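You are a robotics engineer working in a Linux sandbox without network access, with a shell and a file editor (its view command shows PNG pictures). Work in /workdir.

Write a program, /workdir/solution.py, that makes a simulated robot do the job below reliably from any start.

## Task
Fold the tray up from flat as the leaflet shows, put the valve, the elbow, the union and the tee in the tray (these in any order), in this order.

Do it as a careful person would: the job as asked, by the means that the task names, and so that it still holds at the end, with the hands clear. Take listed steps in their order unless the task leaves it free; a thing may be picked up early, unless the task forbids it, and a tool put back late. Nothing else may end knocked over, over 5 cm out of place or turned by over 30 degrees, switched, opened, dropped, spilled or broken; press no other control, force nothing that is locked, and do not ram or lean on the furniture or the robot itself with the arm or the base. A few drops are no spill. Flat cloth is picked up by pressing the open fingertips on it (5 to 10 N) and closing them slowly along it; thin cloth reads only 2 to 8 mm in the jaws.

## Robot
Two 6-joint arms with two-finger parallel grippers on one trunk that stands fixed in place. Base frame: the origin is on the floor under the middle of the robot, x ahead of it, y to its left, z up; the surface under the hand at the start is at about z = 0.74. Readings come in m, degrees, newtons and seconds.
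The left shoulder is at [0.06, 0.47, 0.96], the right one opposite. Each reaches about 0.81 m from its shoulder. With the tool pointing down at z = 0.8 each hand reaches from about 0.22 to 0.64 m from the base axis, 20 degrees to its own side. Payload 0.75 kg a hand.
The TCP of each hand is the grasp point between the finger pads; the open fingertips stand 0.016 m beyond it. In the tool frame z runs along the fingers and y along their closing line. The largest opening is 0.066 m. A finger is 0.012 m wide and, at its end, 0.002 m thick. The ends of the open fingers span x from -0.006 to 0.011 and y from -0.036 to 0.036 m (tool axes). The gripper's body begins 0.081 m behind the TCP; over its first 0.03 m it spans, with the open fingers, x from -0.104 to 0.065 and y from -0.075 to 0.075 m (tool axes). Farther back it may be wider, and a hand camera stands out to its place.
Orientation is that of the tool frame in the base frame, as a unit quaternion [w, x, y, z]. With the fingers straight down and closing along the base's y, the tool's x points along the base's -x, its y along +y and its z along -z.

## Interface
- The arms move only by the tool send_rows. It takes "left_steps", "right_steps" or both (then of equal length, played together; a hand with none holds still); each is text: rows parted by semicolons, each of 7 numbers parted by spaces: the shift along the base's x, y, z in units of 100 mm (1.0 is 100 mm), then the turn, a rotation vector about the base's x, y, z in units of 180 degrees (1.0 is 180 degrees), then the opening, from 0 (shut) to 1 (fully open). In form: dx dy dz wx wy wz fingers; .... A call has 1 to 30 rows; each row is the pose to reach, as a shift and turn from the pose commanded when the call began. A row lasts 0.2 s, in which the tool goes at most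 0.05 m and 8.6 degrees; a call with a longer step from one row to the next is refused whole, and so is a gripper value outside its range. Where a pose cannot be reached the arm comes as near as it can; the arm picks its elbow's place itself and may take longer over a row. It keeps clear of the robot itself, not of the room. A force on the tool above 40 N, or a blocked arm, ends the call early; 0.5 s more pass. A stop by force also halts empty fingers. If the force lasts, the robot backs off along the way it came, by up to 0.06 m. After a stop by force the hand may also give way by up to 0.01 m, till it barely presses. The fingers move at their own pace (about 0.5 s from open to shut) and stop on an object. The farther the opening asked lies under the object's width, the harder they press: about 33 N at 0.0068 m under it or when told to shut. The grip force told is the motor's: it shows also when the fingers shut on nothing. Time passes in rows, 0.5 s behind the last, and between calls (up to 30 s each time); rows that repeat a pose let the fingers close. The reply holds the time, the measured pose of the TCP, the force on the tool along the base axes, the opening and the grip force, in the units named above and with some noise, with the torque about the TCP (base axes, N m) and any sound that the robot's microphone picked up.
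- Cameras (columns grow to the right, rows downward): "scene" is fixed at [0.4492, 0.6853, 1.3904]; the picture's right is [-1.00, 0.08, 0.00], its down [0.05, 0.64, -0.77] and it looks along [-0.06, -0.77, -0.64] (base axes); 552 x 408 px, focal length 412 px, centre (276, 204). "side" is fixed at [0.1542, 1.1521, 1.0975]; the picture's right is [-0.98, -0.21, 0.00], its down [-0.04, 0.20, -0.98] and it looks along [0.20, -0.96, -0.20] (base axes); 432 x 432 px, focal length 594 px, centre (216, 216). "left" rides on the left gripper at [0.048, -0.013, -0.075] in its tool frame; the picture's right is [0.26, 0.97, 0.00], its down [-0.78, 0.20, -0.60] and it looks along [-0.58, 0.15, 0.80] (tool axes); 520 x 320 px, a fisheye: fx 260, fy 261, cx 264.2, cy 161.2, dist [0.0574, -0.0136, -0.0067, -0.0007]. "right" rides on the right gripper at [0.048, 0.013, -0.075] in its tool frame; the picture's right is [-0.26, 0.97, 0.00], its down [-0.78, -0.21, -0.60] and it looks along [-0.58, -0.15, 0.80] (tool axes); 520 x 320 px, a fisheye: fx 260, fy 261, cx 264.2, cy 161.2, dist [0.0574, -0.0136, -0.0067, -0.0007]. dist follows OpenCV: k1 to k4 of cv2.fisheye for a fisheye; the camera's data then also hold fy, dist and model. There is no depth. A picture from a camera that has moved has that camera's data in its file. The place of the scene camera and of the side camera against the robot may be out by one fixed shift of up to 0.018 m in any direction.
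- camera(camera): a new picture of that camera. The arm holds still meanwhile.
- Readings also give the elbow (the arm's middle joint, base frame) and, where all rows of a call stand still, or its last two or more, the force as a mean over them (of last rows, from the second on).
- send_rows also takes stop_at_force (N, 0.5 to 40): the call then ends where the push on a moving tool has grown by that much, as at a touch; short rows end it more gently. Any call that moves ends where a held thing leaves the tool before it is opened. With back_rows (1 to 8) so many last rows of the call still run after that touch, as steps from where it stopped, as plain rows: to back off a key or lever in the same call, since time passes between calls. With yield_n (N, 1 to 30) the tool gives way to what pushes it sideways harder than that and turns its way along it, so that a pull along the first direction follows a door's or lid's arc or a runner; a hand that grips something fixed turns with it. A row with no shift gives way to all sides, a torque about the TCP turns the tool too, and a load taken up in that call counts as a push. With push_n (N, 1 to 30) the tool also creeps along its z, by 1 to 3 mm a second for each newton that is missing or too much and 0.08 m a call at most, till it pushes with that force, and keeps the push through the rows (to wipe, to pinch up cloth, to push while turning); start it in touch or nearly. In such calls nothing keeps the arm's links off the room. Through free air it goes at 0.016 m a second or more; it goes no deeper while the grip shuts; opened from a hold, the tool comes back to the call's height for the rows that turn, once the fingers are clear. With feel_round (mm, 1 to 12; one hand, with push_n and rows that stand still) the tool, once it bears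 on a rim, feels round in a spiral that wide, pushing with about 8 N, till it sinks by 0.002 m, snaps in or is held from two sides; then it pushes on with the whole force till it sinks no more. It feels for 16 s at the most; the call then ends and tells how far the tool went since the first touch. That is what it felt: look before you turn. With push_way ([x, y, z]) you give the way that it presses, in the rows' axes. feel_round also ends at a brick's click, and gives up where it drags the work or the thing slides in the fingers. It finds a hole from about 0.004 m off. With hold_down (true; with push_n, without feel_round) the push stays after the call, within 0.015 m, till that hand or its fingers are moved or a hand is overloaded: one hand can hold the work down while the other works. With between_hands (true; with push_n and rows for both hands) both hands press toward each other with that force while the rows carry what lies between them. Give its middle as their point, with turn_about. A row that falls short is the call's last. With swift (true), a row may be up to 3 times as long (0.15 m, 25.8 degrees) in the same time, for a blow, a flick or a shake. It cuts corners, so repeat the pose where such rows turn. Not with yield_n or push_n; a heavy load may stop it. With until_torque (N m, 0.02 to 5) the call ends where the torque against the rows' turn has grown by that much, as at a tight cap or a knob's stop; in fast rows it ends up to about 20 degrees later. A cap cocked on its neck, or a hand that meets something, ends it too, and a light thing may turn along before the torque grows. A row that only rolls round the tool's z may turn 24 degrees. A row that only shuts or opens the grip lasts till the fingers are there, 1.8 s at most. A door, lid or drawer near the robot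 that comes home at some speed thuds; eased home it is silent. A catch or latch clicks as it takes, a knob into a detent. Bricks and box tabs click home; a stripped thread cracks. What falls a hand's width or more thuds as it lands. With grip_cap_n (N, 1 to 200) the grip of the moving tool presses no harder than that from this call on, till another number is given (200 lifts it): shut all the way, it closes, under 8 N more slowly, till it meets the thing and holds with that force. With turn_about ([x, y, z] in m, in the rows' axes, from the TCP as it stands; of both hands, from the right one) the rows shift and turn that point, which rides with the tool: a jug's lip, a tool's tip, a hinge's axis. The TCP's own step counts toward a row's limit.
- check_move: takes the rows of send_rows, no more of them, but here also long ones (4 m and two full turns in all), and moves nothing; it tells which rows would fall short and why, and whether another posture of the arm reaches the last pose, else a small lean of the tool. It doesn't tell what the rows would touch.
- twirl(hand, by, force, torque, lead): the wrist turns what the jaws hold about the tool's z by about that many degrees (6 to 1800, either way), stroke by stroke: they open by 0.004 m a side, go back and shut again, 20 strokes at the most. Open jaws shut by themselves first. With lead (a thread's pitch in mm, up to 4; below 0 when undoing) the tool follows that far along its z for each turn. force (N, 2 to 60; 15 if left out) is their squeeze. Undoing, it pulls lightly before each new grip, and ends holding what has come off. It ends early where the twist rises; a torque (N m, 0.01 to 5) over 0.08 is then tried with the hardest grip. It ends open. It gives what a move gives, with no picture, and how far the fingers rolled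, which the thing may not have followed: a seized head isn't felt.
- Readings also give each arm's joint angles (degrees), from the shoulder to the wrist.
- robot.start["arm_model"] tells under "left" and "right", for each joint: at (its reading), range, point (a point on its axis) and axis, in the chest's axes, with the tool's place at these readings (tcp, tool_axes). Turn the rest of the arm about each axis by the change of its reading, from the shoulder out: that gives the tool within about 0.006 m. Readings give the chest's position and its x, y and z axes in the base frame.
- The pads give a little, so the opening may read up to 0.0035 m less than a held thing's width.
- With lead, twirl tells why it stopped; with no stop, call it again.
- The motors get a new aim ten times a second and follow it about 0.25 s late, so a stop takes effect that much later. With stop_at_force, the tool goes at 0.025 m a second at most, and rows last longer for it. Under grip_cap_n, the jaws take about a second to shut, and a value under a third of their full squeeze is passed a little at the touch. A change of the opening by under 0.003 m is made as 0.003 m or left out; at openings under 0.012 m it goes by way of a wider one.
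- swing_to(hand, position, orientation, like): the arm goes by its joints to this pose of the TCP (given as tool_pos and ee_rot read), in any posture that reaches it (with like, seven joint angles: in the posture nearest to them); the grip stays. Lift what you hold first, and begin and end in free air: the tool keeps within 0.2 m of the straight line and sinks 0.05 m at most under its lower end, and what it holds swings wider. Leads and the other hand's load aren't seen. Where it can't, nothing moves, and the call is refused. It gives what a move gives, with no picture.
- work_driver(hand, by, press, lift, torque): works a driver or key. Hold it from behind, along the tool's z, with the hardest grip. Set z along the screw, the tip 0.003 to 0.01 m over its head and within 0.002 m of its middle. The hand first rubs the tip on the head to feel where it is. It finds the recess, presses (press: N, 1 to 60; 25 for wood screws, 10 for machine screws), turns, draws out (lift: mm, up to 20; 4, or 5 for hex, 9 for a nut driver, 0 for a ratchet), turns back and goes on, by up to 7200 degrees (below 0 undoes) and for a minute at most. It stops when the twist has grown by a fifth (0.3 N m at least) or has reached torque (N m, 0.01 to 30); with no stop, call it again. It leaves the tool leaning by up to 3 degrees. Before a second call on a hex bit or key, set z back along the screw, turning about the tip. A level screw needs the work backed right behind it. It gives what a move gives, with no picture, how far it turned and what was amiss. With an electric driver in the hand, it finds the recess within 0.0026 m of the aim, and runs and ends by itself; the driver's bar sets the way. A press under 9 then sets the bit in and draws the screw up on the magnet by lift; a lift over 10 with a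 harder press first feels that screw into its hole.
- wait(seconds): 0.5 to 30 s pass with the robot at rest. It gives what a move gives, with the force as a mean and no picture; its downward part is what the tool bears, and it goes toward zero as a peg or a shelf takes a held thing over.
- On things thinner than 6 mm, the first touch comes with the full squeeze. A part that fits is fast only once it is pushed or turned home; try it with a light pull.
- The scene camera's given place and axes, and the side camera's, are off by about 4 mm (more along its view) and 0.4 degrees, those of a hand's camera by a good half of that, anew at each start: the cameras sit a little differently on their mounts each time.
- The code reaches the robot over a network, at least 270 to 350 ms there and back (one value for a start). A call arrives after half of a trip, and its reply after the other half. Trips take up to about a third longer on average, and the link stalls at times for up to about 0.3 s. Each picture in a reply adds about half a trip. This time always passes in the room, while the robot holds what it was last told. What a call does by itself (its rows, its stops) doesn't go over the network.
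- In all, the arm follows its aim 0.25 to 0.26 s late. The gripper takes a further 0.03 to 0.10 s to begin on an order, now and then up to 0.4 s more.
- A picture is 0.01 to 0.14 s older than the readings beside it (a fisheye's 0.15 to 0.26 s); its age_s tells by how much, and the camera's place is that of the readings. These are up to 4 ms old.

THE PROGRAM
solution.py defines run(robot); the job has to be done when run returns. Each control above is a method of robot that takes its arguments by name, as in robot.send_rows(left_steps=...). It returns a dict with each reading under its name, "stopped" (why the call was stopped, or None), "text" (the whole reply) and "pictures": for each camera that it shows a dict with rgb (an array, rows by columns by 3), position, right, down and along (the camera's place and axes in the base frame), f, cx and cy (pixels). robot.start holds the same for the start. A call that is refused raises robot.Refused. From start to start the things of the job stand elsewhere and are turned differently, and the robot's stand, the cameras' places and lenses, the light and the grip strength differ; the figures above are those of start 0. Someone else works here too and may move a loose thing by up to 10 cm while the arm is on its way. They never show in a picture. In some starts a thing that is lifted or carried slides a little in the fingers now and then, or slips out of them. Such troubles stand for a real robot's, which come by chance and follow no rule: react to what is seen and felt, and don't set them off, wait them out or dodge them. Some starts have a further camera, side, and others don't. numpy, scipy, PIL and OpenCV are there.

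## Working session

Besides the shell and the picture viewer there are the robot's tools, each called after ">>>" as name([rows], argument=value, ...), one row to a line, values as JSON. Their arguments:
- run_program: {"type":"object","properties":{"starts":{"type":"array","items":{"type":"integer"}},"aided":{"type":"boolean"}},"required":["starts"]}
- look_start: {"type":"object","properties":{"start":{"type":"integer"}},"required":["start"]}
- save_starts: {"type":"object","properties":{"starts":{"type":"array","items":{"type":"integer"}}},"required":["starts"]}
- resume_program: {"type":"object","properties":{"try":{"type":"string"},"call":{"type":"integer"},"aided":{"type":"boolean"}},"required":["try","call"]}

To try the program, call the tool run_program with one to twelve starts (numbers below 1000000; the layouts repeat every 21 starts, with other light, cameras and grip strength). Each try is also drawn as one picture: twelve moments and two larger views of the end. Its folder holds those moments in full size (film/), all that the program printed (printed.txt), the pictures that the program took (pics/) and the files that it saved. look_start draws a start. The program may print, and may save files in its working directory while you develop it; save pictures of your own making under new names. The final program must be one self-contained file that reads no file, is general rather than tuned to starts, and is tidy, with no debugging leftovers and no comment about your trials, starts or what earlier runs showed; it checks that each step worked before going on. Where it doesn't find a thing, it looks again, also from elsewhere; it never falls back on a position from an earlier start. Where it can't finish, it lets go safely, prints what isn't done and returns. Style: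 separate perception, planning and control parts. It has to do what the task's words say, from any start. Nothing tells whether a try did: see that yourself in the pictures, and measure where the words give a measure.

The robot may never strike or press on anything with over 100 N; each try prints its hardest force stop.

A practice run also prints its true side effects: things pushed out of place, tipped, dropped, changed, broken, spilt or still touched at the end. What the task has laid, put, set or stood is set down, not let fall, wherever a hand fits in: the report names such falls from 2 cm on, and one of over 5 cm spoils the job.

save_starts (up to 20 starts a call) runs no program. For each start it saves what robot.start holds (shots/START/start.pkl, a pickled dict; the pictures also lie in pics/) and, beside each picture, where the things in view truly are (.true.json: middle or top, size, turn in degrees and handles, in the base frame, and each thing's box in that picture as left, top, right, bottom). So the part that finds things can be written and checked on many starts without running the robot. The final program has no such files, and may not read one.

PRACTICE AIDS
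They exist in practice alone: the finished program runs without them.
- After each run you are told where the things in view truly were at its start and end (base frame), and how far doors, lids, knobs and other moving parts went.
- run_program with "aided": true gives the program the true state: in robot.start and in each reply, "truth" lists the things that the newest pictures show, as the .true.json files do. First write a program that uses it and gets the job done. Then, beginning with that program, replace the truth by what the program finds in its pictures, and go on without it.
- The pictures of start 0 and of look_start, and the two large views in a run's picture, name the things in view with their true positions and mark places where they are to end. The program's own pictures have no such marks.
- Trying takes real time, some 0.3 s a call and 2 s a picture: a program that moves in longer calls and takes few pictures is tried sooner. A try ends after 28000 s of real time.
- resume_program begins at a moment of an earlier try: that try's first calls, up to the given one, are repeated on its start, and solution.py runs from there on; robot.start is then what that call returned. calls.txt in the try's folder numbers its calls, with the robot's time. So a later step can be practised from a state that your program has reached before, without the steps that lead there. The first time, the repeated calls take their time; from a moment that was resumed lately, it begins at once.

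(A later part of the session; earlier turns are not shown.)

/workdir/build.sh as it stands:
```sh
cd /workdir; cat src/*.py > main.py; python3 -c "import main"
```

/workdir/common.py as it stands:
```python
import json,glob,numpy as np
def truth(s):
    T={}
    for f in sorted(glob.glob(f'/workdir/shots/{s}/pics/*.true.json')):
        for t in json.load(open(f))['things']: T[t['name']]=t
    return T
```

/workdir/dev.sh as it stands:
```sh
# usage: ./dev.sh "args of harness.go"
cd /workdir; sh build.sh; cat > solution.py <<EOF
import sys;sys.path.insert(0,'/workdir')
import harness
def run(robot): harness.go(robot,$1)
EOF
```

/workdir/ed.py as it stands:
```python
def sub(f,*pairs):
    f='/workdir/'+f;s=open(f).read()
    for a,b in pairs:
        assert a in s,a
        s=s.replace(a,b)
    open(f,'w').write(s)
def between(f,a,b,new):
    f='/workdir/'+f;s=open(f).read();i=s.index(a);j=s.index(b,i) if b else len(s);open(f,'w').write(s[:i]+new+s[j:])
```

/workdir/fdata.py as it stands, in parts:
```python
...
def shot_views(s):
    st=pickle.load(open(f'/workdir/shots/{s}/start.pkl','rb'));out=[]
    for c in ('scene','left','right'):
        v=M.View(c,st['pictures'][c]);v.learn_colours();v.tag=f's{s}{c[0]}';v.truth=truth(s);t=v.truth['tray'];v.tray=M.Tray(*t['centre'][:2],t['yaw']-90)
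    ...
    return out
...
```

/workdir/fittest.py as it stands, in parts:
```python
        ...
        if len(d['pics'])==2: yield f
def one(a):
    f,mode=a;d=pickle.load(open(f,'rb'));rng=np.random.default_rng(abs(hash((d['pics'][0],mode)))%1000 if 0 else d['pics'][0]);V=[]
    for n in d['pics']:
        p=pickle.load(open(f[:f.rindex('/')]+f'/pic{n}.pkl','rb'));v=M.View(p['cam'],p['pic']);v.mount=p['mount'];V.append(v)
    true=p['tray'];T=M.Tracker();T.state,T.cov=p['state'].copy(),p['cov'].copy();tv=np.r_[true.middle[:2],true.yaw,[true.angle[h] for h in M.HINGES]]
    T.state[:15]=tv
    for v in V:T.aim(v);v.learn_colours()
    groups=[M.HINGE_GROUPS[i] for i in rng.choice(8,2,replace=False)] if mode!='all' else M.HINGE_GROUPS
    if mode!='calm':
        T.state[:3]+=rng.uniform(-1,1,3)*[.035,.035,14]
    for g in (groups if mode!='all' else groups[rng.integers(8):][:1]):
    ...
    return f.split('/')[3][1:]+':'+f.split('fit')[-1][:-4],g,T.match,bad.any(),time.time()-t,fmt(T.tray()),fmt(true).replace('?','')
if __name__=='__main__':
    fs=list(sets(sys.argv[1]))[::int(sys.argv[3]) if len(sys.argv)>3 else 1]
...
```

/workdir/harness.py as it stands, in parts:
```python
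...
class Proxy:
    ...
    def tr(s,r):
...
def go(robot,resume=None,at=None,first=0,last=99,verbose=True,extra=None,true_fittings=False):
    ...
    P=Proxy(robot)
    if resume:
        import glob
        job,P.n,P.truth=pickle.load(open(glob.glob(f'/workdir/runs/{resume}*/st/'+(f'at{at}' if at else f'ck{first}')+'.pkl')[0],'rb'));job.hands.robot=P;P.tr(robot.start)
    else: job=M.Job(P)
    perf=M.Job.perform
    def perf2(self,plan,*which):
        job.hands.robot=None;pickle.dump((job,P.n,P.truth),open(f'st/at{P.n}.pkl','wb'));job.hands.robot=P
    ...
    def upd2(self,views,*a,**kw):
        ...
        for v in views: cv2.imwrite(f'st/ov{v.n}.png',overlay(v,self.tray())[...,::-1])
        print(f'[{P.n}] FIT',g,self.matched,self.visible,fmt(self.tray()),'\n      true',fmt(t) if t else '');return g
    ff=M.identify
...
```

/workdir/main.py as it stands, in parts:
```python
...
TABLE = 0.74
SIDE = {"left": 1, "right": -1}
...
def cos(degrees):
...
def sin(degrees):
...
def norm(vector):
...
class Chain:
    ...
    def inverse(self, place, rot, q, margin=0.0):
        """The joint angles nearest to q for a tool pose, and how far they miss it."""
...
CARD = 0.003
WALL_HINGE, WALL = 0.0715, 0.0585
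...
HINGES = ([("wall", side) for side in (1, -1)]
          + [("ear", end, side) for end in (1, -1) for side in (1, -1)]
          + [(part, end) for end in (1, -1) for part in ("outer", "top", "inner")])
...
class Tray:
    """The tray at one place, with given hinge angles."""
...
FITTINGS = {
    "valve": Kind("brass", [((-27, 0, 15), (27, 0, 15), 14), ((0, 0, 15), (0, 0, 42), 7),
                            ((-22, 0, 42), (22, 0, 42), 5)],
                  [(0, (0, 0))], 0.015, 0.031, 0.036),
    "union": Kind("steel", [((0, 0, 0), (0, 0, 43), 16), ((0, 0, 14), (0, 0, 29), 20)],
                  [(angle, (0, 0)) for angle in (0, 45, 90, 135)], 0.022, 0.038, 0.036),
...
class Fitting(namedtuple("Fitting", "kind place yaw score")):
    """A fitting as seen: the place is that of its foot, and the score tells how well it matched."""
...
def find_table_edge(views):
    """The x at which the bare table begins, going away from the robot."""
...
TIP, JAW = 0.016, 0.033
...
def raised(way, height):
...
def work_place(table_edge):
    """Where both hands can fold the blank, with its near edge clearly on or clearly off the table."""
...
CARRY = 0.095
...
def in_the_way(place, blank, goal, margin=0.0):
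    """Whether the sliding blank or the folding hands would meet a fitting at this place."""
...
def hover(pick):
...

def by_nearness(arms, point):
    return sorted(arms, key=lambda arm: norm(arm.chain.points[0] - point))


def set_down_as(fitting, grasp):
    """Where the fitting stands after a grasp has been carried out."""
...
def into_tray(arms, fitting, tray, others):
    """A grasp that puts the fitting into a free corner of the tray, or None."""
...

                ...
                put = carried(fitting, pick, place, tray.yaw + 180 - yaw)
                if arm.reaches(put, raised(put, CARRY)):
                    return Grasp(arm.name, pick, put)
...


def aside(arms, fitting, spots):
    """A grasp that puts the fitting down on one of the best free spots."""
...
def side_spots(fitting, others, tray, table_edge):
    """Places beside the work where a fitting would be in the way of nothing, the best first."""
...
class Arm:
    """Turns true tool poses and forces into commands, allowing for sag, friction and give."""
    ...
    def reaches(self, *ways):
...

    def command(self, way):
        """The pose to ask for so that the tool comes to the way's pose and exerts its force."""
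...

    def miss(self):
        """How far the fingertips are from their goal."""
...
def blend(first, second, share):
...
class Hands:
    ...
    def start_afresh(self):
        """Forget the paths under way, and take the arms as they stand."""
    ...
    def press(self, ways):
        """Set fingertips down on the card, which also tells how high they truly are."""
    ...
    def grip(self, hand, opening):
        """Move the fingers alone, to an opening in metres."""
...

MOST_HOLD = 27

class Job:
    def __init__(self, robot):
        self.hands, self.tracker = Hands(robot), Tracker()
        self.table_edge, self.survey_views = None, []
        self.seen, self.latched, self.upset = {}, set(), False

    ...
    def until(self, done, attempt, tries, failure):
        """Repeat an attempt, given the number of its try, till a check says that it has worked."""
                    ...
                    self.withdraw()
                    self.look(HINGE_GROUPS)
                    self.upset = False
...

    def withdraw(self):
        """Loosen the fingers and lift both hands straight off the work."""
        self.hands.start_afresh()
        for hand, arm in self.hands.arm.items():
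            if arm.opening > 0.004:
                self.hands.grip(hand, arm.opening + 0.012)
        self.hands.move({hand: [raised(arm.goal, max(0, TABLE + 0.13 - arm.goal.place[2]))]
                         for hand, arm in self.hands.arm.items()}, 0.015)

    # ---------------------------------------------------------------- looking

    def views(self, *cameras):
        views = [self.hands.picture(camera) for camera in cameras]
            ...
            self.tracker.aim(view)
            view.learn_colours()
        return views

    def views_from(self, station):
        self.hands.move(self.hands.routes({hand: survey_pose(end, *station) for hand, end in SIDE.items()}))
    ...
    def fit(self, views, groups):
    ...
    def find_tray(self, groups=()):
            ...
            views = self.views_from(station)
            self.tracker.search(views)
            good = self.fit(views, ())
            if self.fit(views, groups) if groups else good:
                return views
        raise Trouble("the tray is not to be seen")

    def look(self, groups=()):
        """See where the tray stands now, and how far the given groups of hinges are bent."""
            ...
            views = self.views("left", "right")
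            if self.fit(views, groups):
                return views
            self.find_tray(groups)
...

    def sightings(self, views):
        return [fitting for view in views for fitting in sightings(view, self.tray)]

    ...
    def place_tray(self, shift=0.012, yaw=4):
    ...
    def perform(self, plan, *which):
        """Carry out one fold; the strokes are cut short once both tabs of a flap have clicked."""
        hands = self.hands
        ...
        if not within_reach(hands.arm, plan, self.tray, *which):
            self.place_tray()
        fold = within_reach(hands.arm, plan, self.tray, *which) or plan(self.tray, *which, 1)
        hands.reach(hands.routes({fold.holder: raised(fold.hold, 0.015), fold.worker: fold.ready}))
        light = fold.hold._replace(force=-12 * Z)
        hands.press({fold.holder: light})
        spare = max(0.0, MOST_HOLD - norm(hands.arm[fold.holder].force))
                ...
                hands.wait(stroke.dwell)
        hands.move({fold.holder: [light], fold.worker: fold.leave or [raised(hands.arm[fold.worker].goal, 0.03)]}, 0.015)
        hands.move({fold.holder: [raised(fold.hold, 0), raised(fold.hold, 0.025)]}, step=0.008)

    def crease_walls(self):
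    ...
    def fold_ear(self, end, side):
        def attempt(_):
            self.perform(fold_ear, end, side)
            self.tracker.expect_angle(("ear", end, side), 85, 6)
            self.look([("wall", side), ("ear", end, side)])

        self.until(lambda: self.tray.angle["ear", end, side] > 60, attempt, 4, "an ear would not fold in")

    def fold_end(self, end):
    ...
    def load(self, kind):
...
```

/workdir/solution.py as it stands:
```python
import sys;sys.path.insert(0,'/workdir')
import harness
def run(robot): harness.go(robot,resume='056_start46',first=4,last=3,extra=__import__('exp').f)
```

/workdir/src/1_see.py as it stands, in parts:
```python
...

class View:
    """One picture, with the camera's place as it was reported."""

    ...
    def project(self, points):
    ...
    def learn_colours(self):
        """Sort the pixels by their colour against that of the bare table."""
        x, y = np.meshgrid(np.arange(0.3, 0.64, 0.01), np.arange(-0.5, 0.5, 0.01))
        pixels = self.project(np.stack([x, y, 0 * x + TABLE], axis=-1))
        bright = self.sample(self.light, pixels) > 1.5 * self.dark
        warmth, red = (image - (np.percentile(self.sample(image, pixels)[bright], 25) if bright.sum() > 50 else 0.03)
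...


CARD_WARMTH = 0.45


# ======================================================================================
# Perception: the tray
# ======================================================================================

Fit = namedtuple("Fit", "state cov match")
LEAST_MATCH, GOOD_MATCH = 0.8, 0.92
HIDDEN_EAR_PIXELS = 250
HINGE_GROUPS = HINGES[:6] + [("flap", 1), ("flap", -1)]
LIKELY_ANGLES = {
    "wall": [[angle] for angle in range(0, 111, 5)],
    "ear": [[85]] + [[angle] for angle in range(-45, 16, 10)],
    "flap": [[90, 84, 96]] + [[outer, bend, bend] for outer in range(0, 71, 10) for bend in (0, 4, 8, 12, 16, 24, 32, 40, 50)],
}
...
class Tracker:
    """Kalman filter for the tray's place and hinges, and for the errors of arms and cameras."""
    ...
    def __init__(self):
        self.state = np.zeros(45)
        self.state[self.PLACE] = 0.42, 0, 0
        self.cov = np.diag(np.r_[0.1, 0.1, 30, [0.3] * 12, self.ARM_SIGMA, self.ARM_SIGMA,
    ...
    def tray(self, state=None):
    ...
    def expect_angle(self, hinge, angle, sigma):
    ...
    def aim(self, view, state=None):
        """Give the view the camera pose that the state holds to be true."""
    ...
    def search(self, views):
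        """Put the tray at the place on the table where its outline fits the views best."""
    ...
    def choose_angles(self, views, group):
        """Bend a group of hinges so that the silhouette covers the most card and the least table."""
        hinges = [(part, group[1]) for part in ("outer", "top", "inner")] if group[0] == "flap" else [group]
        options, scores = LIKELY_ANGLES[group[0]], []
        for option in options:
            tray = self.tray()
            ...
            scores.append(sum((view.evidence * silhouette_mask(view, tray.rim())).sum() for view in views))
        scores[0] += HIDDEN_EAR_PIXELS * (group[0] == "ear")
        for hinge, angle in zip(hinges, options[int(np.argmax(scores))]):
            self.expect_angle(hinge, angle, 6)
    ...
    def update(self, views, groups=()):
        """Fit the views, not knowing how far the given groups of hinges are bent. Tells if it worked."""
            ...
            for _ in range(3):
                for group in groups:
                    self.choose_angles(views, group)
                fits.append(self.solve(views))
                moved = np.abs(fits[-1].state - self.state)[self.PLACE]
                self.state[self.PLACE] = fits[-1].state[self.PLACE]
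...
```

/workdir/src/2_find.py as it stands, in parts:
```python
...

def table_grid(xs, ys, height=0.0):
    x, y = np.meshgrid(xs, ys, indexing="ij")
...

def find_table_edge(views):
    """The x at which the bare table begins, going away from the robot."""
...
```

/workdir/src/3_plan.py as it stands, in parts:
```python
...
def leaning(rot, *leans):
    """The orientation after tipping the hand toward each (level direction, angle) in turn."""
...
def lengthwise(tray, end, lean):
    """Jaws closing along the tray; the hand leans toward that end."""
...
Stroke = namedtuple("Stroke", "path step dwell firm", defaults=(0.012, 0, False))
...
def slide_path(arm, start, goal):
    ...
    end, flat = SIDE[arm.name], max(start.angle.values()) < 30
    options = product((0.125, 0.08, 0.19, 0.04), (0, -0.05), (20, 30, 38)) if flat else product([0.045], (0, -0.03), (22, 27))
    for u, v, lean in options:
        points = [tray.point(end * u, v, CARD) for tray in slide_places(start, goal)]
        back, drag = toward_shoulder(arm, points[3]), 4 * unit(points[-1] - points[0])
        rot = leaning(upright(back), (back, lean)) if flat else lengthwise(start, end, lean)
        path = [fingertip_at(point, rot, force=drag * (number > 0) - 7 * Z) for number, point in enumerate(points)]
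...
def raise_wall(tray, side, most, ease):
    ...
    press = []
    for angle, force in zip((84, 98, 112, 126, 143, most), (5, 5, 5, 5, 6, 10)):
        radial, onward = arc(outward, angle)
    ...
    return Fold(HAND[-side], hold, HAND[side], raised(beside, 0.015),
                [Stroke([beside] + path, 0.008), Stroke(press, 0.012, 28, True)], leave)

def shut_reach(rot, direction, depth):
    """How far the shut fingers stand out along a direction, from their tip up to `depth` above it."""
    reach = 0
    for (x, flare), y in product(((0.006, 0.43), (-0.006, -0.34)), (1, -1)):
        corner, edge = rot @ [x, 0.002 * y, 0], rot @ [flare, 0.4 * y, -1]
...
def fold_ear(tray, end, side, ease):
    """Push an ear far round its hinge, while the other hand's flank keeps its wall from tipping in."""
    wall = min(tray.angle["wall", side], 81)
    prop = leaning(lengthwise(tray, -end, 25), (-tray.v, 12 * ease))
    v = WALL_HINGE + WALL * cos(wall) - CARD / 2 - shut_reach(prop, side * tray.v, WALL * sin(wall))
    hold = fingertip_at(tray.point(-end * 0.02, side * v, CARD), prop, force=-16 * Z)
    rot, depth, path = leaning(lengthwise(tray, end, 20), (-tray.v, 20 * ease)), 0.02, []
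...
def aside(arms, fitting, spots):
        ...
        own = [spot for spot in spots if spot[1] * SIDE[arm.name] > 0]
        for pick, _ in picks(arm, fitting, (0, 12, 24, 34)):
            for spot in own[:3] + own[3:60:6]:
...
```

```bash
cd /workdir; export OMP_NUM_THREADS=1; python3 fittest.py '05[56]*' all 1 | cut -c1-200 | tail -30
```

```text
56_start42:250 True 0.96 (413 26 16.8) W 91 86 E 85 83 85 5 L 90 84 96 R 7 7 6 | (412 26 17.0) W 88 88 E 90 90 82 82 L 90 90 89 R 13 1 1
56_start46:92 True 1.01 (418 5 14.9) W 33 28 E -4 -5 -4 -4 L 1 0 0 R 1 0 0 | (419 0 16.0) W 24 19 E 0 0 0 0 L 0 0 0 R 0 0 -0
56_start50:128 True 0.95 (467 17 22.7) W 94 81 E -41 -9 19 -9 L 2 -2 -1 R 1 -1 -1 | (468 18 23.0) W 94 80 E -40 -8 -40 -8 L 0 0 0 R 0 0 -0
56_start50:224 True 1.04 (446 -20 7.7) W 85 91 E 85 85 -40 -45 L 1 -1 -1 R 1 -2 -1 | (447 -17 8.0) W 85 92 E 76 5 -40 -45 L 0 1 0 R 0 0 -0
56_start50:282 True 0.97 (457 -27 5.8) W 83 53 E 85 83 84 83 L 44 18 18 R 1 -1 -1 | (458 -24 6.0) W 81 53 E 78 57 80 82 L 45 13 16 R 1 0 -0
56_start50:293 True 1.01 (456 -26 5.8) W 82 54 E 84 83 84 82 L 50 9 8 R 2 -1 -1 | (458 -24 6.0) W 81 53 E 78 57 80 82 L 45 13 16 R 1 0 -0
56_start50:316 True 1.00 (455 -26 5.9) W 76 66 E 85 86 84 82 L 59 53 55 R 2 -2 -2 | (458 -24 6.0) W 75 64 E 102 101 80 82 L 59 54 126 R 0 0 -0
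56_start50:339 True 1.00 (455 -27 6.1) W 79 65 E 85 86 84 82 L 58 53 53 R 2 -2 -1 | (457 -25 7.0) W 79 64 E 97 96 80 82 L 59 53 127 R 0 0 -0
56_start50:360 True 1.00 (455 -26 6.4) W 80 65 E 85 86 84 83 L 59 53 54 R 2 -2 -1 | (457 -23 7.0) W 80 65 E 101 98 80 82 L 59 53 126 R 0 0 -0
56_start50:381 True 1.00 (457 -24 6.6) W 79 67 E 85 86 83 82 L 59 53 54 R 2 -2 -1 | (459 -22 7.0) W 79 66 E 99 98 80 82 L 59 53 126 R 1 0 -0
56_start50:402 True 1.00 (458 -23 6.8) W 80 67 E 85 86 84 82 L 59 53 54 R 2 -2 -1 | (460 -21 7.0) W 79 66 E 98 96 80 82 L 59 53 127 R 1 0 -0
56_start50:425 True 1.00 (457 -23 7.1) W 80 68 E 85 86 84 82 L 59 54 55 R 2 -2 -2 | (460 -20 8.0) W 80 67 E 99 97 80 82 L 59 53 127 R 0 0 -0
56_start50:446 True 1.01 (459 -21 7.4) W 80 68 E 85 86 84 83 L 58 54 54 R 2 -2 -2 | (461 -19 8.0) W 80 67 E 99 98 80 82 L 59 53 127 R 0 0 -0
56_start50:467 True 1.01 (459 -21 7.6) W 81 68 E 85 86 84 81 L 59 54 55 R 2 -2 -1 | (462 -18 8.0) W 80 67 E 96 95 80 82 L 59 53 127 R 1 0 -0
56_start50:491 True 1.00 (459 -23 7.6) W 81 69 E 85 86 84 83 L 59 54 54 R 2 -2 -2 | (461 -20 8.0) W 80 68 E 97 96 79 82 L 59 52 127 R 1 0 -0
56_start50:512 True 1.00 (459 -23 7.9) W 81 68 E 85 86 84 82 L 59 53 54 R 2 -2 -2 | (461 -20 9.0) W 80 68 E 99 97 79 82 L 59 53 127 R 1 0 -0
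56_start50:535 True 1.01 (460 -20 8.1) W 81 70 E 85 86 84 84 L 59 53 54 R 2 -2 -1 | (463 -18 9.0) W 81 69 E 101 100 79 82 L 59 53 127 R 0 0 -0
56_start53:183 True 0.93 (445 8 11.8) W 86 86 E 84 6 84 85 L 3 8 8 R 2 -2 -1 | (442 8 11.0) W 86 86 E 80 81 78 82 L 0 18 3 R 0 0 -0
56_start53:219 True 0.97 (447 12 11.8) W 89 87 E 84 -45 84 85 L 90 84 96 R 1 -1 -1 | (443 11 11.0) W 88 88 E 90 90 77 82 L 90 80 99 R 0 0 -0
56_start53:231 True 0.92 (447 12 11.5) W 90 87 E 84 -45 84 85 L 90 84 96 R 1 6 6 | (443 11 11.0) W 88 88 E 90 90 77 82 L 90 80 99 R 0 15 -1
56_start53:243 True 0.94 (447 11 11.4) W 89 87 E 84 -45 85 85 L 89 84 96 R 50 10 8 | (443 10 11.0) W 88 88 E 90 90 85 86 L 90 80 99 R 49 18 1
56_start53:264 True 0.93 (448 10 11.1) W 92 87 E 85 -45 85 83 L 91 84 96 R 91 84 96 | (443 8 10.0) W 88 88 E 90 90 90 90 L 90 80 99 R 90 80 99
56_start53:282 True 0.92 (448 10 11.0) W 92 87 E 85 -45 85 82 L 91 84 96 R 90 84 96 | (443 8 10.0) W 89 89 E 90 90 90 90 L 90 80 99 R 90 80 99
56_start53:315 True 0.92 (448 10 11.1) W 92 87 E 85 -45 85 82 L 91 84 96 R 90 84 96 | (443 8 10.0) W 89 89 E 90 90 90 90 L 90 80 99 R 90 80 99
56_start53:338 True 0.92 (448 10 11.0) W 92 87 E 85 -45 85 82 L 91 84 96 R 91 84 96 | (443 8 10.0) W 89 89 E 90 90 90 90 L 90 80 99 R 90 80 99
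56_start53:360 True 0.93 (448 10 11.0) W 92 88 E 85 -45 85 83 L 91 84 96 R 90 84 96 | (443 8 10.0) W 89 89 E 90 90 90 90 L 90 80 99 R 90 80 99
56_start53:384 True 0.94 (448 10 11.0) W 92 87 E 85 -45 85 83 L 91 84 96 R 90 84 96 | (443 8 10.0) W 89 89 E 90 90 90 90 L 90 80 99 R 90 80 99
56_start53:60 True 0.91 (446 1 7.5) W 1 8 E -1 -3 2 -4 L 0 -1 -1 R 2 0 -1 | (443 3 7.0) W 0 0 E 0 0 0 0 L 0 0 0 R 0 0 -0
56_start53:66 True 0.90 (442 3 11.6) W 0 8 E 0 2 1 -4 L 0 0 0 R 1 0 -0 | (440 3 11.0) W 0 0 E 0 0 0 0 L 0 0 0 R 0 0 -0
134 nofit 0 wrong 31 time 1.9 match pct [0.93 0.97 1.  ]
```

```bash
cd /workdir; cat > fitshow.py <<'EOF'
import sys,glob,pickle,numpy as np,cv2,main as M
"fitshow.py RUN:N ...: the pictures of a fit, and their evidence"
rows=[]
for a in sys.argv[1:]:
    r,n=a.split(':');f=glob.glob(f'/workdir/runs/{r}*/st/fit{n}.pkl')[0];d=pickle.load(open(f,'rb'));T=M.Tracker();T.state=d['after'];row=[]
    for n in d['pics'][:2]:
        p=pickle.load(open(f[:f.rindex('/')]+f'/pic{n}.pkl','rb'));v=M.View(p['cam'],p['pic']);v.mount=p['mount'];T.aim(v);v.learn_colours()
        e=np.dstack([np.uint8(127+127*v.evidence)]*3);rim=T.tray().rim()
        for q in v.project(rim.points):cv2.circle(e,tuple(np.round(q).astype(int)),1,(0,0,255),-1)
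        row+=[v.rgb[:,60:460,::-1],e[:,60:460]]
    rows.append(np.hstack(row))
cv2.imwrite('v/a.png',np.vstack(rows))
EOF
python3 fitshow.py 056_start50:224 056_start53:219 056_start50:214
```

```text
(no output)
```

View /workdir/v/a.png

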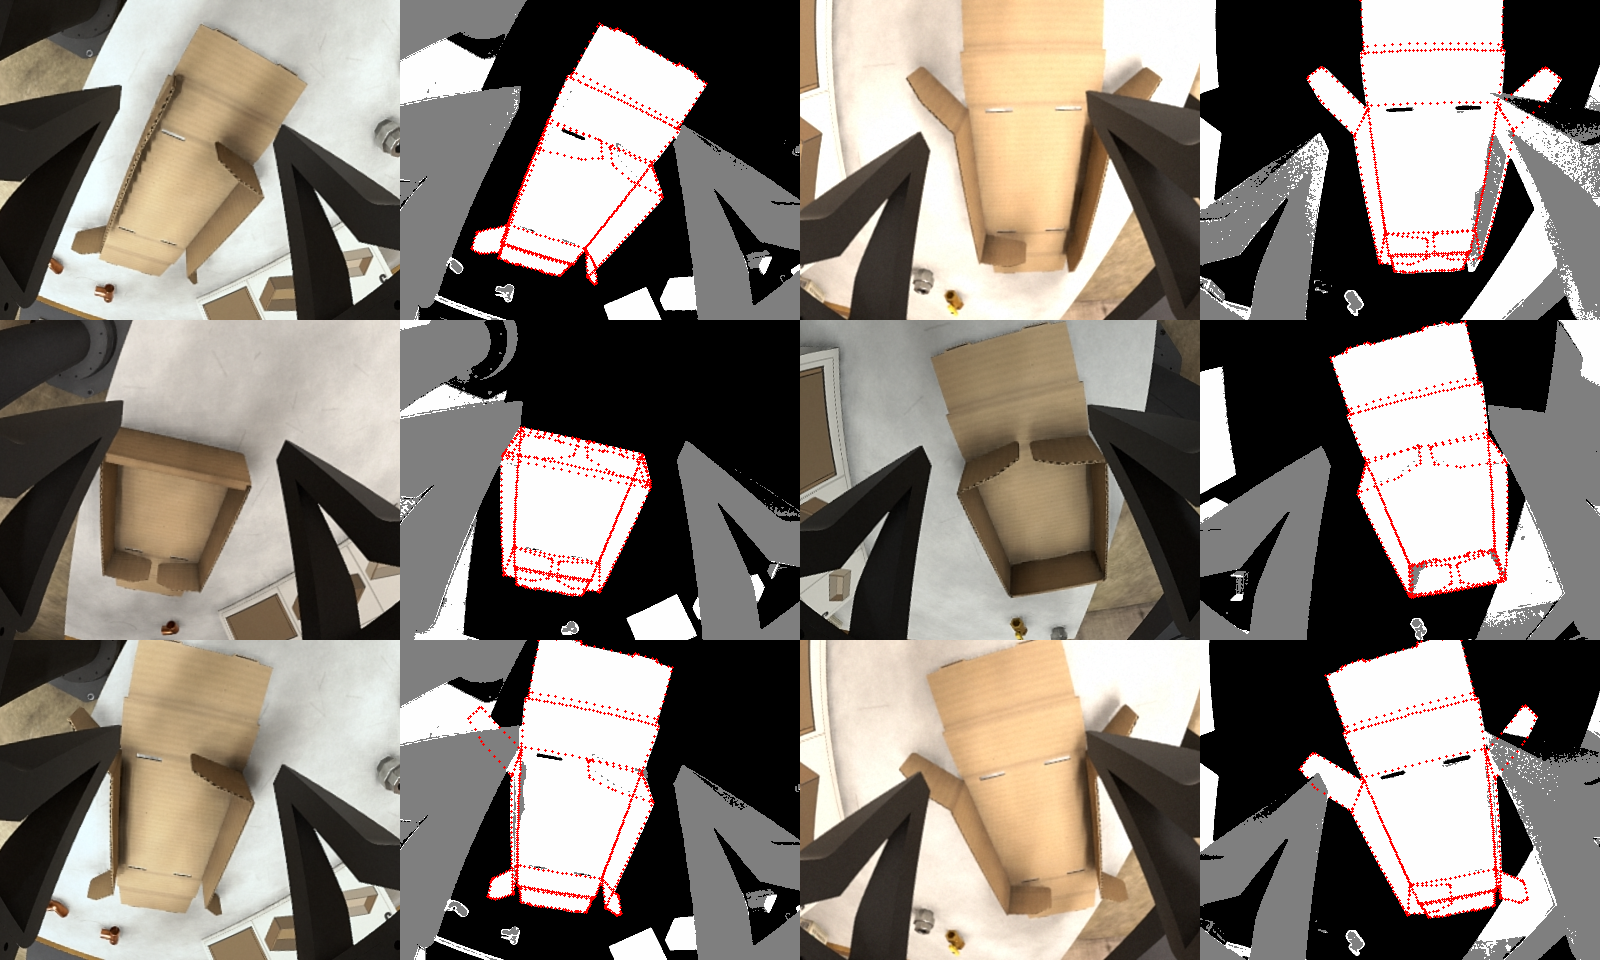

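```bash
cd /workdir; python3 - <<'EOF'
from ed import *
sub('src/1_see.py',('''

CARD_WARMTH = 0.45
''','''
    def ignore_floor(self, table_edge):
        """Take no colour beyond the table's near edge as evidence of card."""
        xs, ys = np.linspace(table_edge - 0.3, table_edge + 0.005, 30), np.linspace(-0.7, 0.7, 70)
        grid = table_grid(xs, ys)
        outline = np.vstack([grid[0], grid[:, -1], grid[-1, ::-1], grid[::-1, 0]])
        cv2.fillPoly(self.evidence, [np.int32(self.project(outline))], 0)
'''),('''class View:
''','''CARD_WARMTH = 0.45


def table_grid(xs, ys, height=0.0):
    x, y = np.meshgrid(xs, ys, indexing="ij")
    return np.stack([x, y, 0 * x + TABLE + height], axis=-1)


class View:
'''),('''        x, y = np.meshgrid(np.arange(0.3, 0.64, 0.01), np.arange(-0.5, 0.5, 0.01))
        pixels = self.project(np.stack([x, y, 0 * x + TABLE], axis=-1))
''','''        pixels = self.project(table_grid(np.arange(0.3, 0.64, 0.01), np.arange(-0.5, 0.5, 0.01)))
'''))
between('src/2_find.py','def table_grid','def find_table_edge','')
sub('src/3_plan.py',
('''product([0.045], (0, -0.03), (22, 27))
    for u, v, lean in options:''','''product([0.045], (0, -0.02), (0, 12, 24))
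    for u, v, lean in options:'''),
('''if flat else lengthwise(start, end, lean)''','''if flat else leaning(lengthwise(start, end, 22), (-start.v, lean))'''),
('''    for angle, force in zip((84, 98, 112, 126, 143, most), (5, 5, 5, 5, 6, 10)):''','''    for angle, force in zip((84, 98, 112, 126, 143, most), (5, 5, 5, 5, 6, 9)):'''),
('''Stroke(press, 0.012, 28, True)], leave)''','''Stroke(press[:4]), Stroke(press[4:], 0.0012, 28, True)], leave)'''),
('((0.006, 0.43), (-0.006, -0.34))','((0.006, 0.33), (-0.006, -0.3))'),
('''    wall = min(tray.angle["wall", side], 81)
    prop = leaning(lengthwise(tray, -end, 25), (-tray.v, 12 * ease))
    v = WALL_HINGE + WALL * cos(wall) - CARD / 2 - shut_reach(prop, side * tray.v, WALL * sin(wall))
''','''    wall = min(tray.angle["wall", side], 81)
    prop = leaning(lengthwise(tray, -end, 25), (-tray.v, 12 * ease))
    v = WALL_HINGE + WALL * cos(wall) - shut_reach(prop, side * tray.v, WALL * sin(wall))
'''))
sub('fittest.py',("T.aim(v);v.learn_colours()","T.aim(v);v.learn_colours();v.ignore_floor(edge(f))"),("def one(a):","""def edge(f):
    import re
    for g in (f[:f.index('/st/')]+'/log.txt',):
        m=re.search(r'table edge ([\\d.]+)',open(g).read())
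    return float(m.group(1)) if m else 0.2
def one(a):"""))
EOF
sh build.sh; export OMP_NUM_THREADS=1; python3 fittest.py '056_start[456][236]' all 1 | cut -c1-200 | tail -30; cat reach.py | head -40
```

```text
56_start42:250 True 0.96 (413 26 16.8) W 91 86 E 85 83 85 5 L 90 84 96 R 7 7 6 | (412 26 17.0) W 88 88 E 90 90 82 82 L 90 90 89 R 13 1 1
56_start46:92 True 1.01 (418 5 14.9) W 33 28 E -4 -5 -4 -4 L 1 0 0 R 1 0 0 | (419 0 16.0) W 24 19 E 0 0 0 0 L 0 0 0 R 0 0 -0
56_start53:111 True 1.07 (440 7 11.9) W 93 11 E -37 85 -38 3 L 1 -1 -1 R 1 -1 -1 | (437 6 11.0) W 93 19 E -37 0 -37 0 L 0 0 0 R 0 0 -0
56_start53:131 True 0.97 (439 7 11.8) W 92 95 E -37 85 -40 -37 L 1 -2 -2 R 0 1 0 | (438 7 11.0) W 93 94 E -37 -39 -37 -39 L 0 0 0 R 0 0 -0
56_start53:141 True 1.07 (441 8 12.4) W 86 94 E 84 85 -37 -39 L 2 -2 -2 R 1 -2 -1 | (439 7 12.0) W 85 94 E 80 -39 -37 -39 L 0 0 0 R 0 0 -0
56_start53:171 True 1.00 (445 8 11.7) W 87 85 E 85 12 84 11 L 1 -2 -1 R 1 -1 -1 | (441 8 11.0) W 86 86 E 80 81 78 82 L 0 0 0 R 0 0 -0
56_start53:66 True 0.99 (443 3 11.6) W 1 48 E 0 12 0 -13 L 0 0 0 R 1 -1 -1 | (440 3 11.0) W 0 0 E 0 0 0 0 L 0 0 0 R 0 0 -0
56_start53:91 True 1.04 (442 6 10.5) W 21 22 E 1 85 3 -3 L 1 -1 -1 R 1 0 -1 | (440 6 10.0) W 26 19 E 0 0 0 0 L 0 0 0 R 0 0 -0
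82 nofit 0 wrong 8 time 2.0 match pct [0.99 1.   1.02]
import pickle,numpy as np,sys
from main import *
st=pickle.load(open('shots/0/start.pkl','rb'))
def check(fold):
    out=[]
    for hand,ways in((fold.holder,[raised(fold.hold,0.11),fold.hold]),(fold.worker,[raised(fold.ready,max(0,TABLE+.126-fold.ready.place[2])),fold.ready]+[w for s in fold.strokes for w in s.path])):
        A=Arm(hand,st);q=A.q;m=99;j=None
        for i,w in enumerate(ways):
            q,miss=A.chain.inverse(w.place,w.rot,q)
            J=A.chain.forward(q)[2];qq=q+A.GIVE*(J[:3].T@w.force)
            mar=np.degrees(np.minimum(qq-A.chain.limits[:,0],A.chain.limits[:,1]-qq))
            v=-miss*1e3 if miss>1e-3 else mar.min()
            if v<m:m,j=v,(mar.argmin(),i)
        out.append('%s %4.0f j%d@%-2d'%(hand[0],m,*j))
    return ' '.join(out)
def T(x,y,yaw,**k):
    t=Tray(x,y,yaw)
    for h in HINGES: t.angle[h]=k.get(h[0],0)
    return t
arms={h:Arm(h,st) for h in SIDE}
for x,y,yaw in[(0.395,0.01,11),(0.425,-0.01,19),(0.44,0,15)]:
    print(x,y,yaw)
    W=lambda *a:within_reach(arms,*a) or a[0](*a[1:],1)
    for name,f in[('cw',lambda s:W(crease_wall,T(x,y,yaw,wall=0),s)),('rw',lambda s:W(raise_wall,T(x,y,yaw,wall=15),s,160)),('ear',lambda s:W(fold_ear,T(x,y,yaw,wall=87,ear=-20),s,1)),('ear',lambda s:W(fold_ear,T(x,y,yaw,wall=87,ear=-20),s,-1)),('cf',lambda s:W(crease_flap,T(x,y,yaw),s)),('rf',lambda s:W(raise_flap,T(x,y,yaw,inner=25),s)),('roll',lambda s:W(roll_flap,T(x,y,yaw),s)),('curl',lambda s:W(roll_flap,T(x,y,yaw,top=90),s))]:
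        print('  %-4s'%name,check(f(1)),'|',check(f(-1)))
```

```bash
cd /workdir; python3 - <<'EOF'
from ed import *
sub('src/1_see.py',('''        options, scores = LIKELY_ANGLES[group[0]], []
''','''        options, scores = [[self.tray().angle[hinge] for hinge in hinges]] + LIKELY_ANGLES[group[0]], []
'''),('''        scores[0] += HIDDEN_EAR_PIXELS * (group[0] == "ear")
''','''        scores[0] += DOUBT_PIXELS[group[0]]
'''),("HIDDEN_EAR_PIXELS = 250\n",'''DOUBT_PIXELS = {"wall": 20, "ear": 250, "flap": 20}
'''),('''        """Bend a group of hinges so that the silhouette covers the most card and the least table."""''',
'''        """Bend a group of hinges so that the silhouette covers the most card and the least table.

        In doubt the hinges stay as they were expected to be.
        """'''))
sub('fittest.py',("""    groups=[M.HINGE_GROUPS[i] for i in rng.choice(8,2,replace=False)] if mode!='all' else M.HINGE_GROUPS
""","""    groups=[M.HINGE_GROUPS[i] for i in rng.choice(8,2,replace=False)] if mode!='all' else M.HINGE_GROUPS
    if mode=='walls':groups=M.HINGES[:2]
"""),("if mode!='calm':","if mode not in('calm','walls'):"))
EOF
sh build.sh; export OMP_NUM_THREADS=1; python3 fittest.py '056_start[456][236]' all 1 | cut -c1-200 | tail -30;  python3 fittest.py '05[46]_start53' walls 1 | cut -c1-200 | tail
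```

```text
56_start42:195 True 1.01 (414 3 16.9) W 87 83 E 78 85 82 20 L 1 10 10 R 2 -2 -1 | (415 5 17.0) W 86 83 E 78 85 82 82 L 0 20 -1 R 0 0 -0
56_start42:250 True 0.99 (411 25 17.1) W 89 88 E 89 90 82 19 L 88 83 96 R 12 1 1 | (412 26 17.0) W 88 88 E 90 90 82 82 L 90 90 89 R 13 1 1
56_start53:111 True 1.08 (440 7 11.9) W 94 28 E -37 -3 -37 -8 L 1 -1 -1 R 1 -1 -1 | (437 6 11.0) W 93 19 E -37 0 -37 0 L 0 0 0 R 0 0 -0
56_start53:161 True 1.07 (443 8 11.7) W 86 84 E 81 10 77 -39 L 1 -2 -1 R 1 -2 -1 | (441 8 11.0) W 86 84 E 80 81 78 -39 L 0 0 0 R 0 0 -0
56_start53:171 True 1.05 (444 8 11.7) W 86 86 E 85 9 77 82 L 1 -2 -1 R 2 -2 -1 | (441 8 11.0) W 86 86 E 80 81 78 82 L 0 0 0 R 0 0 -0
56_start53:183 True 1.07 (444 9 11.8) W 86 86 E 80 10 84 82 L 1 10 10 R 1 -2 -1 | (442 8 11.0) W 86 86 E 80 81 78 82 L 0 18 3 R 0 0 -0
56_start53:338 True 1.03 (448 10 11.0) W 92 87 E 86 -45 86 90 L 91 84 96 R 89 77 100 | (443 8 10.0) W 89 89 E 90 90 90 90 L 90 80 99 R 90 80 99
56_start53:384 True 0.92 (427 6 11.1) W 68 108 E 90 93 90 93 L 89 78 100 R 90 85 97 | (443 8 10.0) W 89 89 E 90 90 90 90 L 90 80 99 R 90 80 99
82 nofit 0 wrong 8 time 1.9 match pct [0.99 1.   1.02]
23 nofit 0 wrong 0 time 0.4 match pct [1.04 1.05 1.08]
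```

```bash
cd /workdir; python3 - <<'EOF'
from ed import *
sub('src/4_control.py',('''    def command(self, way):''','''    def follows(self, path):
        """Whether the arm can go along a path without meeting a limit or flipping its wrist."""
        q = self.chain.inverse(path[0].place, path[0].rot, self.chain.zero)[0]
        for first, second in zip(path, path[1:]):
            for share in np.linspace(0, 1, 4 + int(norm(second.place - first.place) / 0.015)):
                before, (q, miss) = q, self.chain.inverse(*blend(first, second, share)[:2], q, margin=0.06)
                if miss > 1e-3 or np.abs(q - before).max() > 0.6:
                    return False
        return True

    def command(self, way):'''))
sub('src/3_plan.py',('''def by_nearness(''','''def can_carry(arm, pick, put):
    level = TABLE + TIP + CARRY
    return arm.reaches(put) and arm.follows([hover(pick), pick, raised(pick, level - pick.place[2]), raised(put, CARRY),
                                             put, raised(put, -0.01)])


def by_nearness('''),('if arm.reaches(put, raised(put, CARRY)):','if can_carry(arm, pick, put):'))
sub('src/5_job.py',
('self.seen, self.latched, self.upset = {}, set(), False','self.seen, self.tucked, self.latched, self.upset = {}, set(), set(), False'),
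('self.look(HINGE_GROUPS)','self.look(self.loose_groups())'),
('''    def withdraw(self):
        """Loosen the fingers and lift both hands straight off the work."""
        self.hands.start_afresh()
        for hand, arm in self.hands.arm.items():
            if arm.opening > 0.004:
                self.hands.grip(hand, arm.opening + 0.012)
        self.hands.move({hand: [raised(arm.goal, max(0, TABLE + 0.13 - arm.goal.place[2]))]
                         for hand, arm in self.hands.arm.items()}, 0.015)
''','''    def withdraw(self):
        """Loosen the fingers and lift the hands straight off the work, the one that holds it down last."""
        self.hands.start_afresh()
        holder, self.holder = self.holder, None
        if holder:
            self.hands.move({holder: [self.hands.arm[holder].goal._replace(force=-LIGHT_HOLD * Z)]})
        for hand in sorted(SIDE, key=lambda hand: hand == holder):
            arm = self.hands.arm[hand]
            if 0.004 < arm.opening < 0.06:
                self.hands.grip(hand, arm.opening + 0.012)
            self.hands.move({hand: [raised(arm.goal, 0), raised(arm.goal, max(0, TABLE + 0.12 - arm.goal.place[2]))]}, 0.015)
'''),
('self.table_edge, self.survey_views = None, []','self.table_edge, self.survey_views, self.holder = None, [], None'),
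('MOST_HOLD = 27','LIGHT_HOLD, MOST_HOLD = 12, 27'),
('''            view.learn_colours()
''','''            view.learn_colours()
            if self.table_edge:
                view.ignore_floor(self.table_edge)
'''),
('''        for group in groups:
            self.tracker.choose_angles(views, group)
        good = self.tracker.update(views)
''','''        good = self.tracker.update(views, groups)
'''),
('''            self.tracker.search(views)
            good = self.fit(views, ())
            if self.fit(views, groups) if groups else good:
''','''            if self.fit(views, groups):
'''),
('''    def sightings(self, views):''','''    def loose_groups(self):
        """The groups of hinges that no latched end wall holds fast."""
        return [group for group in HINGE_GROUPS if not (self.latched if group[0] == "wall" else group[1] in self.latched)]

    def sightings(self, views):'''),
('''            self.place_tray()
        fold = within''','''            self.place_tray(0.012, 7)
        fold = within'''),
('''"""Carry out one fold; the strokes are cut short once both tabs of a flap have clicked."""''','''"""Carry out one fold, cut short once both tabs of a flap have clicked. Tells how far the hand fell short."""'''),
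('''        light = fold.hold._replace(force=-12 * Z)
''','''        self.holder, light = fold.holder, fold.hold._replace(force=-LIGHT_HOLD * Z)
'''),
('''        hands.move({fold.holder: [light], fold.worker: fold.leave or [raised(hands.arm[fold.worker].goal, 0.03)]}, 0.015)
        hands.move({fold.holder: [raised(fold.hold, 0), raised(fold.hold, 0.025)]}, step=0.008)
''','''        short = hands.arm[fold.worker].miss()
        hands.move({fold.holder: [light], fold.worker: fold.leave or [raised(hands.arm[fold.worker].goal, 0.03)]}, 0.015)
        self.holder = None
        hands.move({fold.holder: [raised(fold.hold, 0), raised(fold.hold, 0.025)]}, step=0.008)
        return short
'''),
('''            self.perform(fold_ear, end, side)
            self.tracker.expect_angle(("ear", end, side), 85, 6)
            self.look([("wall", side), ("ear", end, side)])

        self.until(lambda: self.tray.angle["ear", end, side] > 60, attempt, 4, "an ear would not fold in")
''','''            went_round = self.perform(fold_ear, end, side) < 0.008
            self.tracker.expect_angle(("ear", end, side), 82 if went_round else 0, 6)
            self.look([("wall", side), ("ear", end, side)])
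            if went_round and self.tray.angle["ear", end, side] > 60:
                self.tucked.add((end, side))

        self.until(lambda: (end, side) in self.tucked, attempt, 4, "an ear would not fold in")
'''))
sub('harness.py',("print(f'[{P.n}] FIT',g,self.matched,self.visible,","print(f'[{P.n}] FIT',g,'%.2f'%self.match,"),("job.hands.robot=P;P.tr(robot.start)\n","job.hands.robot=P;P.tr(robot.start)\n    if resume:\n        for k,v in vars(M.Job(P)).items(): vars(job).setdefault(k,v)\n"),("    else: job=M.Job(P)","    if not resume: job=M.Job(P)"))
sub('src/1_see.py',('        self.state = np.zeros(45)\n','        self.state, self.match = np.zeros(45), 0\n'))
EOF
sh build.sh; cat > plantest.py <<'EOF'
import pickle,numpy as np,time,sys
from main import *
from common import truth
def plan_all(s,jit=None):
    st=pickle.load(open(f'shots/{s}/start.pkl','rb'));arms=[Arm(h,st) for h in SIDE];T=truth(s);t=T['tray']
    blank=Tray(*t['centre'][:2],(t['yaw']-90+90)%180-90);edge=EDGE[s];goal=work_place(edge)
    F={k:Fitting(k,np.r_[T[k]['centre'][:2],TABLE],T[k]['yaw'],1) for k in FITTINGS if k in T};o=[]
    def move(k,tray):
        g=aside(arms,F[k],side_spots(F[k],[f for f in F.values() if f.kind!=k],tray,edge));F[k]=set_down_as(F[k],g)
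        o.append('%s>(%.0f %.0f)L%.0f'%(k[0],*F[k].place[:2]*100,np.degrees(np.arccos(-g.pick.rot[2,2]))))
    for k in F:
        if in_the_way(F[k].place,blank,goal):
            try:move(k,blank)
            except Trouble:o.append(k+' STUCK(%.0f %.0f)'%tuple(F[k].place[:2]*100))
    o.append('|');put=[]
    for k in F:
        for n in range(4):
            g=into_tray(arms,F[k],goal,put)
            if g:F[k]=set_down_as(F[k],g);put.append(F[k]);break
            try:move(k,goal)
            except Trouble:o.append(k+' FAR(%.0f %.0f)'%tuple(F[k].place[:2]*100));break
        else:o.append(k+' LOOP')
    return o
def edge_of(s):
    import fdata
    return find_table_edge(fdata.shot_views(s))
EDGE={s:edge_of(s) for s in range(21)}
if __name__=='__main__':
    for s in range(21):
        t=time.time();o=plan_all(s);print(s,'%.2f'%EDGE[s],*o,'%.0fs'%(time.time()-t))
EOF
python3 plantest.py
```

```text
0 0.24 v>(40 37)L0 u>(48 47)L0 | 0s
1 0.22 u>(31 35)L0 | 0s
2 0.23 v>(47 49)L0 u>(33 47)L0 e>(47 -37)L12 t>(29 -33)L0 | 1s
3 0.28 v>(34 35)L0 u>(48 37)L12 e>(46 -43)L24 | 1s
4 0.23 u>(29 43)L0 t>(47 -39)L0 | 0s
5 0.24 e>(48 -37)L24 t>(30 -33)L0 | 1s
6 0.22 v>(47 39)L24 u>(35 37)L0 t>(47 -45)L24 | 1s
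7 0.22 u>(47 37)L24 e>(47 -43)L0 t>(37 -37)L0 | 1s
8 0.27 e>(33 -35)L0 t>(49 -37)L0 | 1s
9 0.28 v>(40 37)L0 u>(48 47)L0 | e>(48 -35)L24 1s
10 0.20 v>(29 35)L0 u>(47 41)L24 e>(43 -37)L0 | 1s
11 0.32 v>(48 37)L0 u>(38 43)L0 | 0s
12 0.27 e>(49 -37)L0 t>(37 -37)L0 | 0s
13 0.21 u>(45 37)L0 t>(37 -37)L0 | 0s
14 0.22 v>(29 -41)L0 u>(47 37)L0 t>(41 -37)L0 | 1s
15 0.20 u>(47 37)L24 e>(29 -33)L0 | 1s
16 0.24 v>(48 45)L0 u>(38 37)L0 e>(40 -37)L0 t>(48 -47)L0 | 1s
17 0.24 e>(48 -37)L24 t>(30 -33)L0 | 1s
18 0.20 e>(29 -33)L0 t>(47 -37)L0 | 0s
19 0.17 v>(39 37)L0 u>(29 43)L0 e>(41 -37)L0 t>(29 -37)L0 | 1s
20 0.22 u>(31 35)L0 t>(47 -43)L0 | v>(47 37)L34 2s
```

```bash
cd /workdir; python3 sum.py 056_start62 | tail -22; grep "== step" runs/056_start62/log.txt | tail -2; cat > farmap.py <<'EOF'
import pickle,numpy as np
from main import *
from common import truth
st=pickle.load(open('shots/20/start.pkl','rb'));arms=[Arm(h,st) for h in SIDE];tray=work_place(.22)
print(sorted([(round(min(norm((np.r_[t['centre'][:2],0]-[.06,s_*.47,0])) for s_ in(1,-1)),2),s,k[0],*np.round(t['centre'][:2],2)) for s in range(21) for k,t in truth(s).items() if k in FITTINGS])[-6:])
print(arms[0].chain.points[0])
for y in(0,.1,.19,.3,.45,.6):
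    o=[]
    for x in(.60,.64,.68,.70,.72,.74):
        n=0
        for yaw in(0,45,90,135):
            f=Fitting('valve',np.array([x,y,TABLE]),yaw,1)
            try:aside(arms,f,side_spots(f,[],tray,.22));n+=1
            except Trouble:pass
        o.append(n)
    print(y,o)
EOF
python3 farmap.py
```

```text
[361] FIND union 0.75 3/0;
[379]    (430 -4 15.0) W 89 89 E 90 90 90 90 L 90 90 89 R 90 90 90 
[379] FIND union 0.86 6/0;
[382] FIND elbow 0.91 6/1;
[401]    (430 -4 15.0) W 89 89 E 90 90 90 90 L 90 90 89 R 90 90 90 
[401] FIND union 0.90 3/0; elbow 0.70 4/-4;
[404] FIND tee 0.92 5/0;
[423]    (430 -4 15.0) W 89 89 E 90 90 90 90 L 90 90 89 R 90 90 90 
[423] FIND union 0.86 6/0; elbow 0.66 4/-1; tee 0.64 6/-3;
Setback: the valve is out of reach.
[431]    (430 -4 15.0) W 89 89 E 90 90 90 90 L 90 90 89 R 90 90 90 
Setback: the valve is out of reach.
[439]    (430 -4 15.0) W 89 89 E 90 90 90 90 L 90 90 89 R 90 90 90 
Setback: the valve is out of reach.
[447]    (430 -4 15.0) W 89 89 E 90 90 90 90 L 90 90 89 R 90 90 90 
Setback: the valve is out of reach.
[455]    (430 -4 15.0) W 89 89 E 90 90 90 90 L 90 90 89 R 90 90 90 
Setback: the valve is out of reach.
[463]    (430 -4 15.0) W 89 89 E 90 90 90 90 L 90 90 89 R 90 90 90 
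Passing over: the valve could not be put into the tray.
UNDONE 1

== step 11 at call 285 t=790.9
== step 12 at call 463 t=1081.8
[(np.float64(0.64), 7, 'u', np.float64(0.6), np.float64(0.12)), (np.float64(0.64), 10, 'u', np.float64(0.64), np.float64(0.22)), (np.float64(0.64), 17, 'e', np.float64(0.6), np.float64(-0.14)), (np.float64(0.66), 15, 'u', np.float64(0.57), np.float64(0.06)), (np.float64(0.67), 3, 'e', np.float64(0.64), np.float64(-0.14)), (np.float64(0.68), 20, 'v', np.float64(0.68), np.float64(0.19))]
[0.0599 0.47   0.9118]
0 [0, 0, 0, 0, 0, 0]
0.1 [4, 4, 0, 0, 0, 0]
0.19 [4, 4, 4, 0, 0, 0]
0.3 [4, 4, 4, 4, 4, 0]
0.45 [4, 4, 4, 4, 4, 3]
0.6 [4, 4, 4, 4, 4, 4]
```

```bash
cd /workdir; python3 - <<'EOF'
from ed import *
sub('src/3_plan.py',('(0, 12, 24, 34)','(0, 12, 24, 33, 41)'))
EOF
sh dev.sh "resume='056_start62',first=11"; python3 farmap.py | tail -6
```

```text
0 [0, 0, 0, 0, 0, 0]
0.1 [4, 4, 0, 0, 0, 0]
0.19 [4, 4, 4, 3, 0, 0]
0.3 [4, 4, 4, 4, 4, 3]
0.45 [4, 4, 4, 4, 4, 3]
0.6 [4, 4, 4, 4, 4, 4]
```

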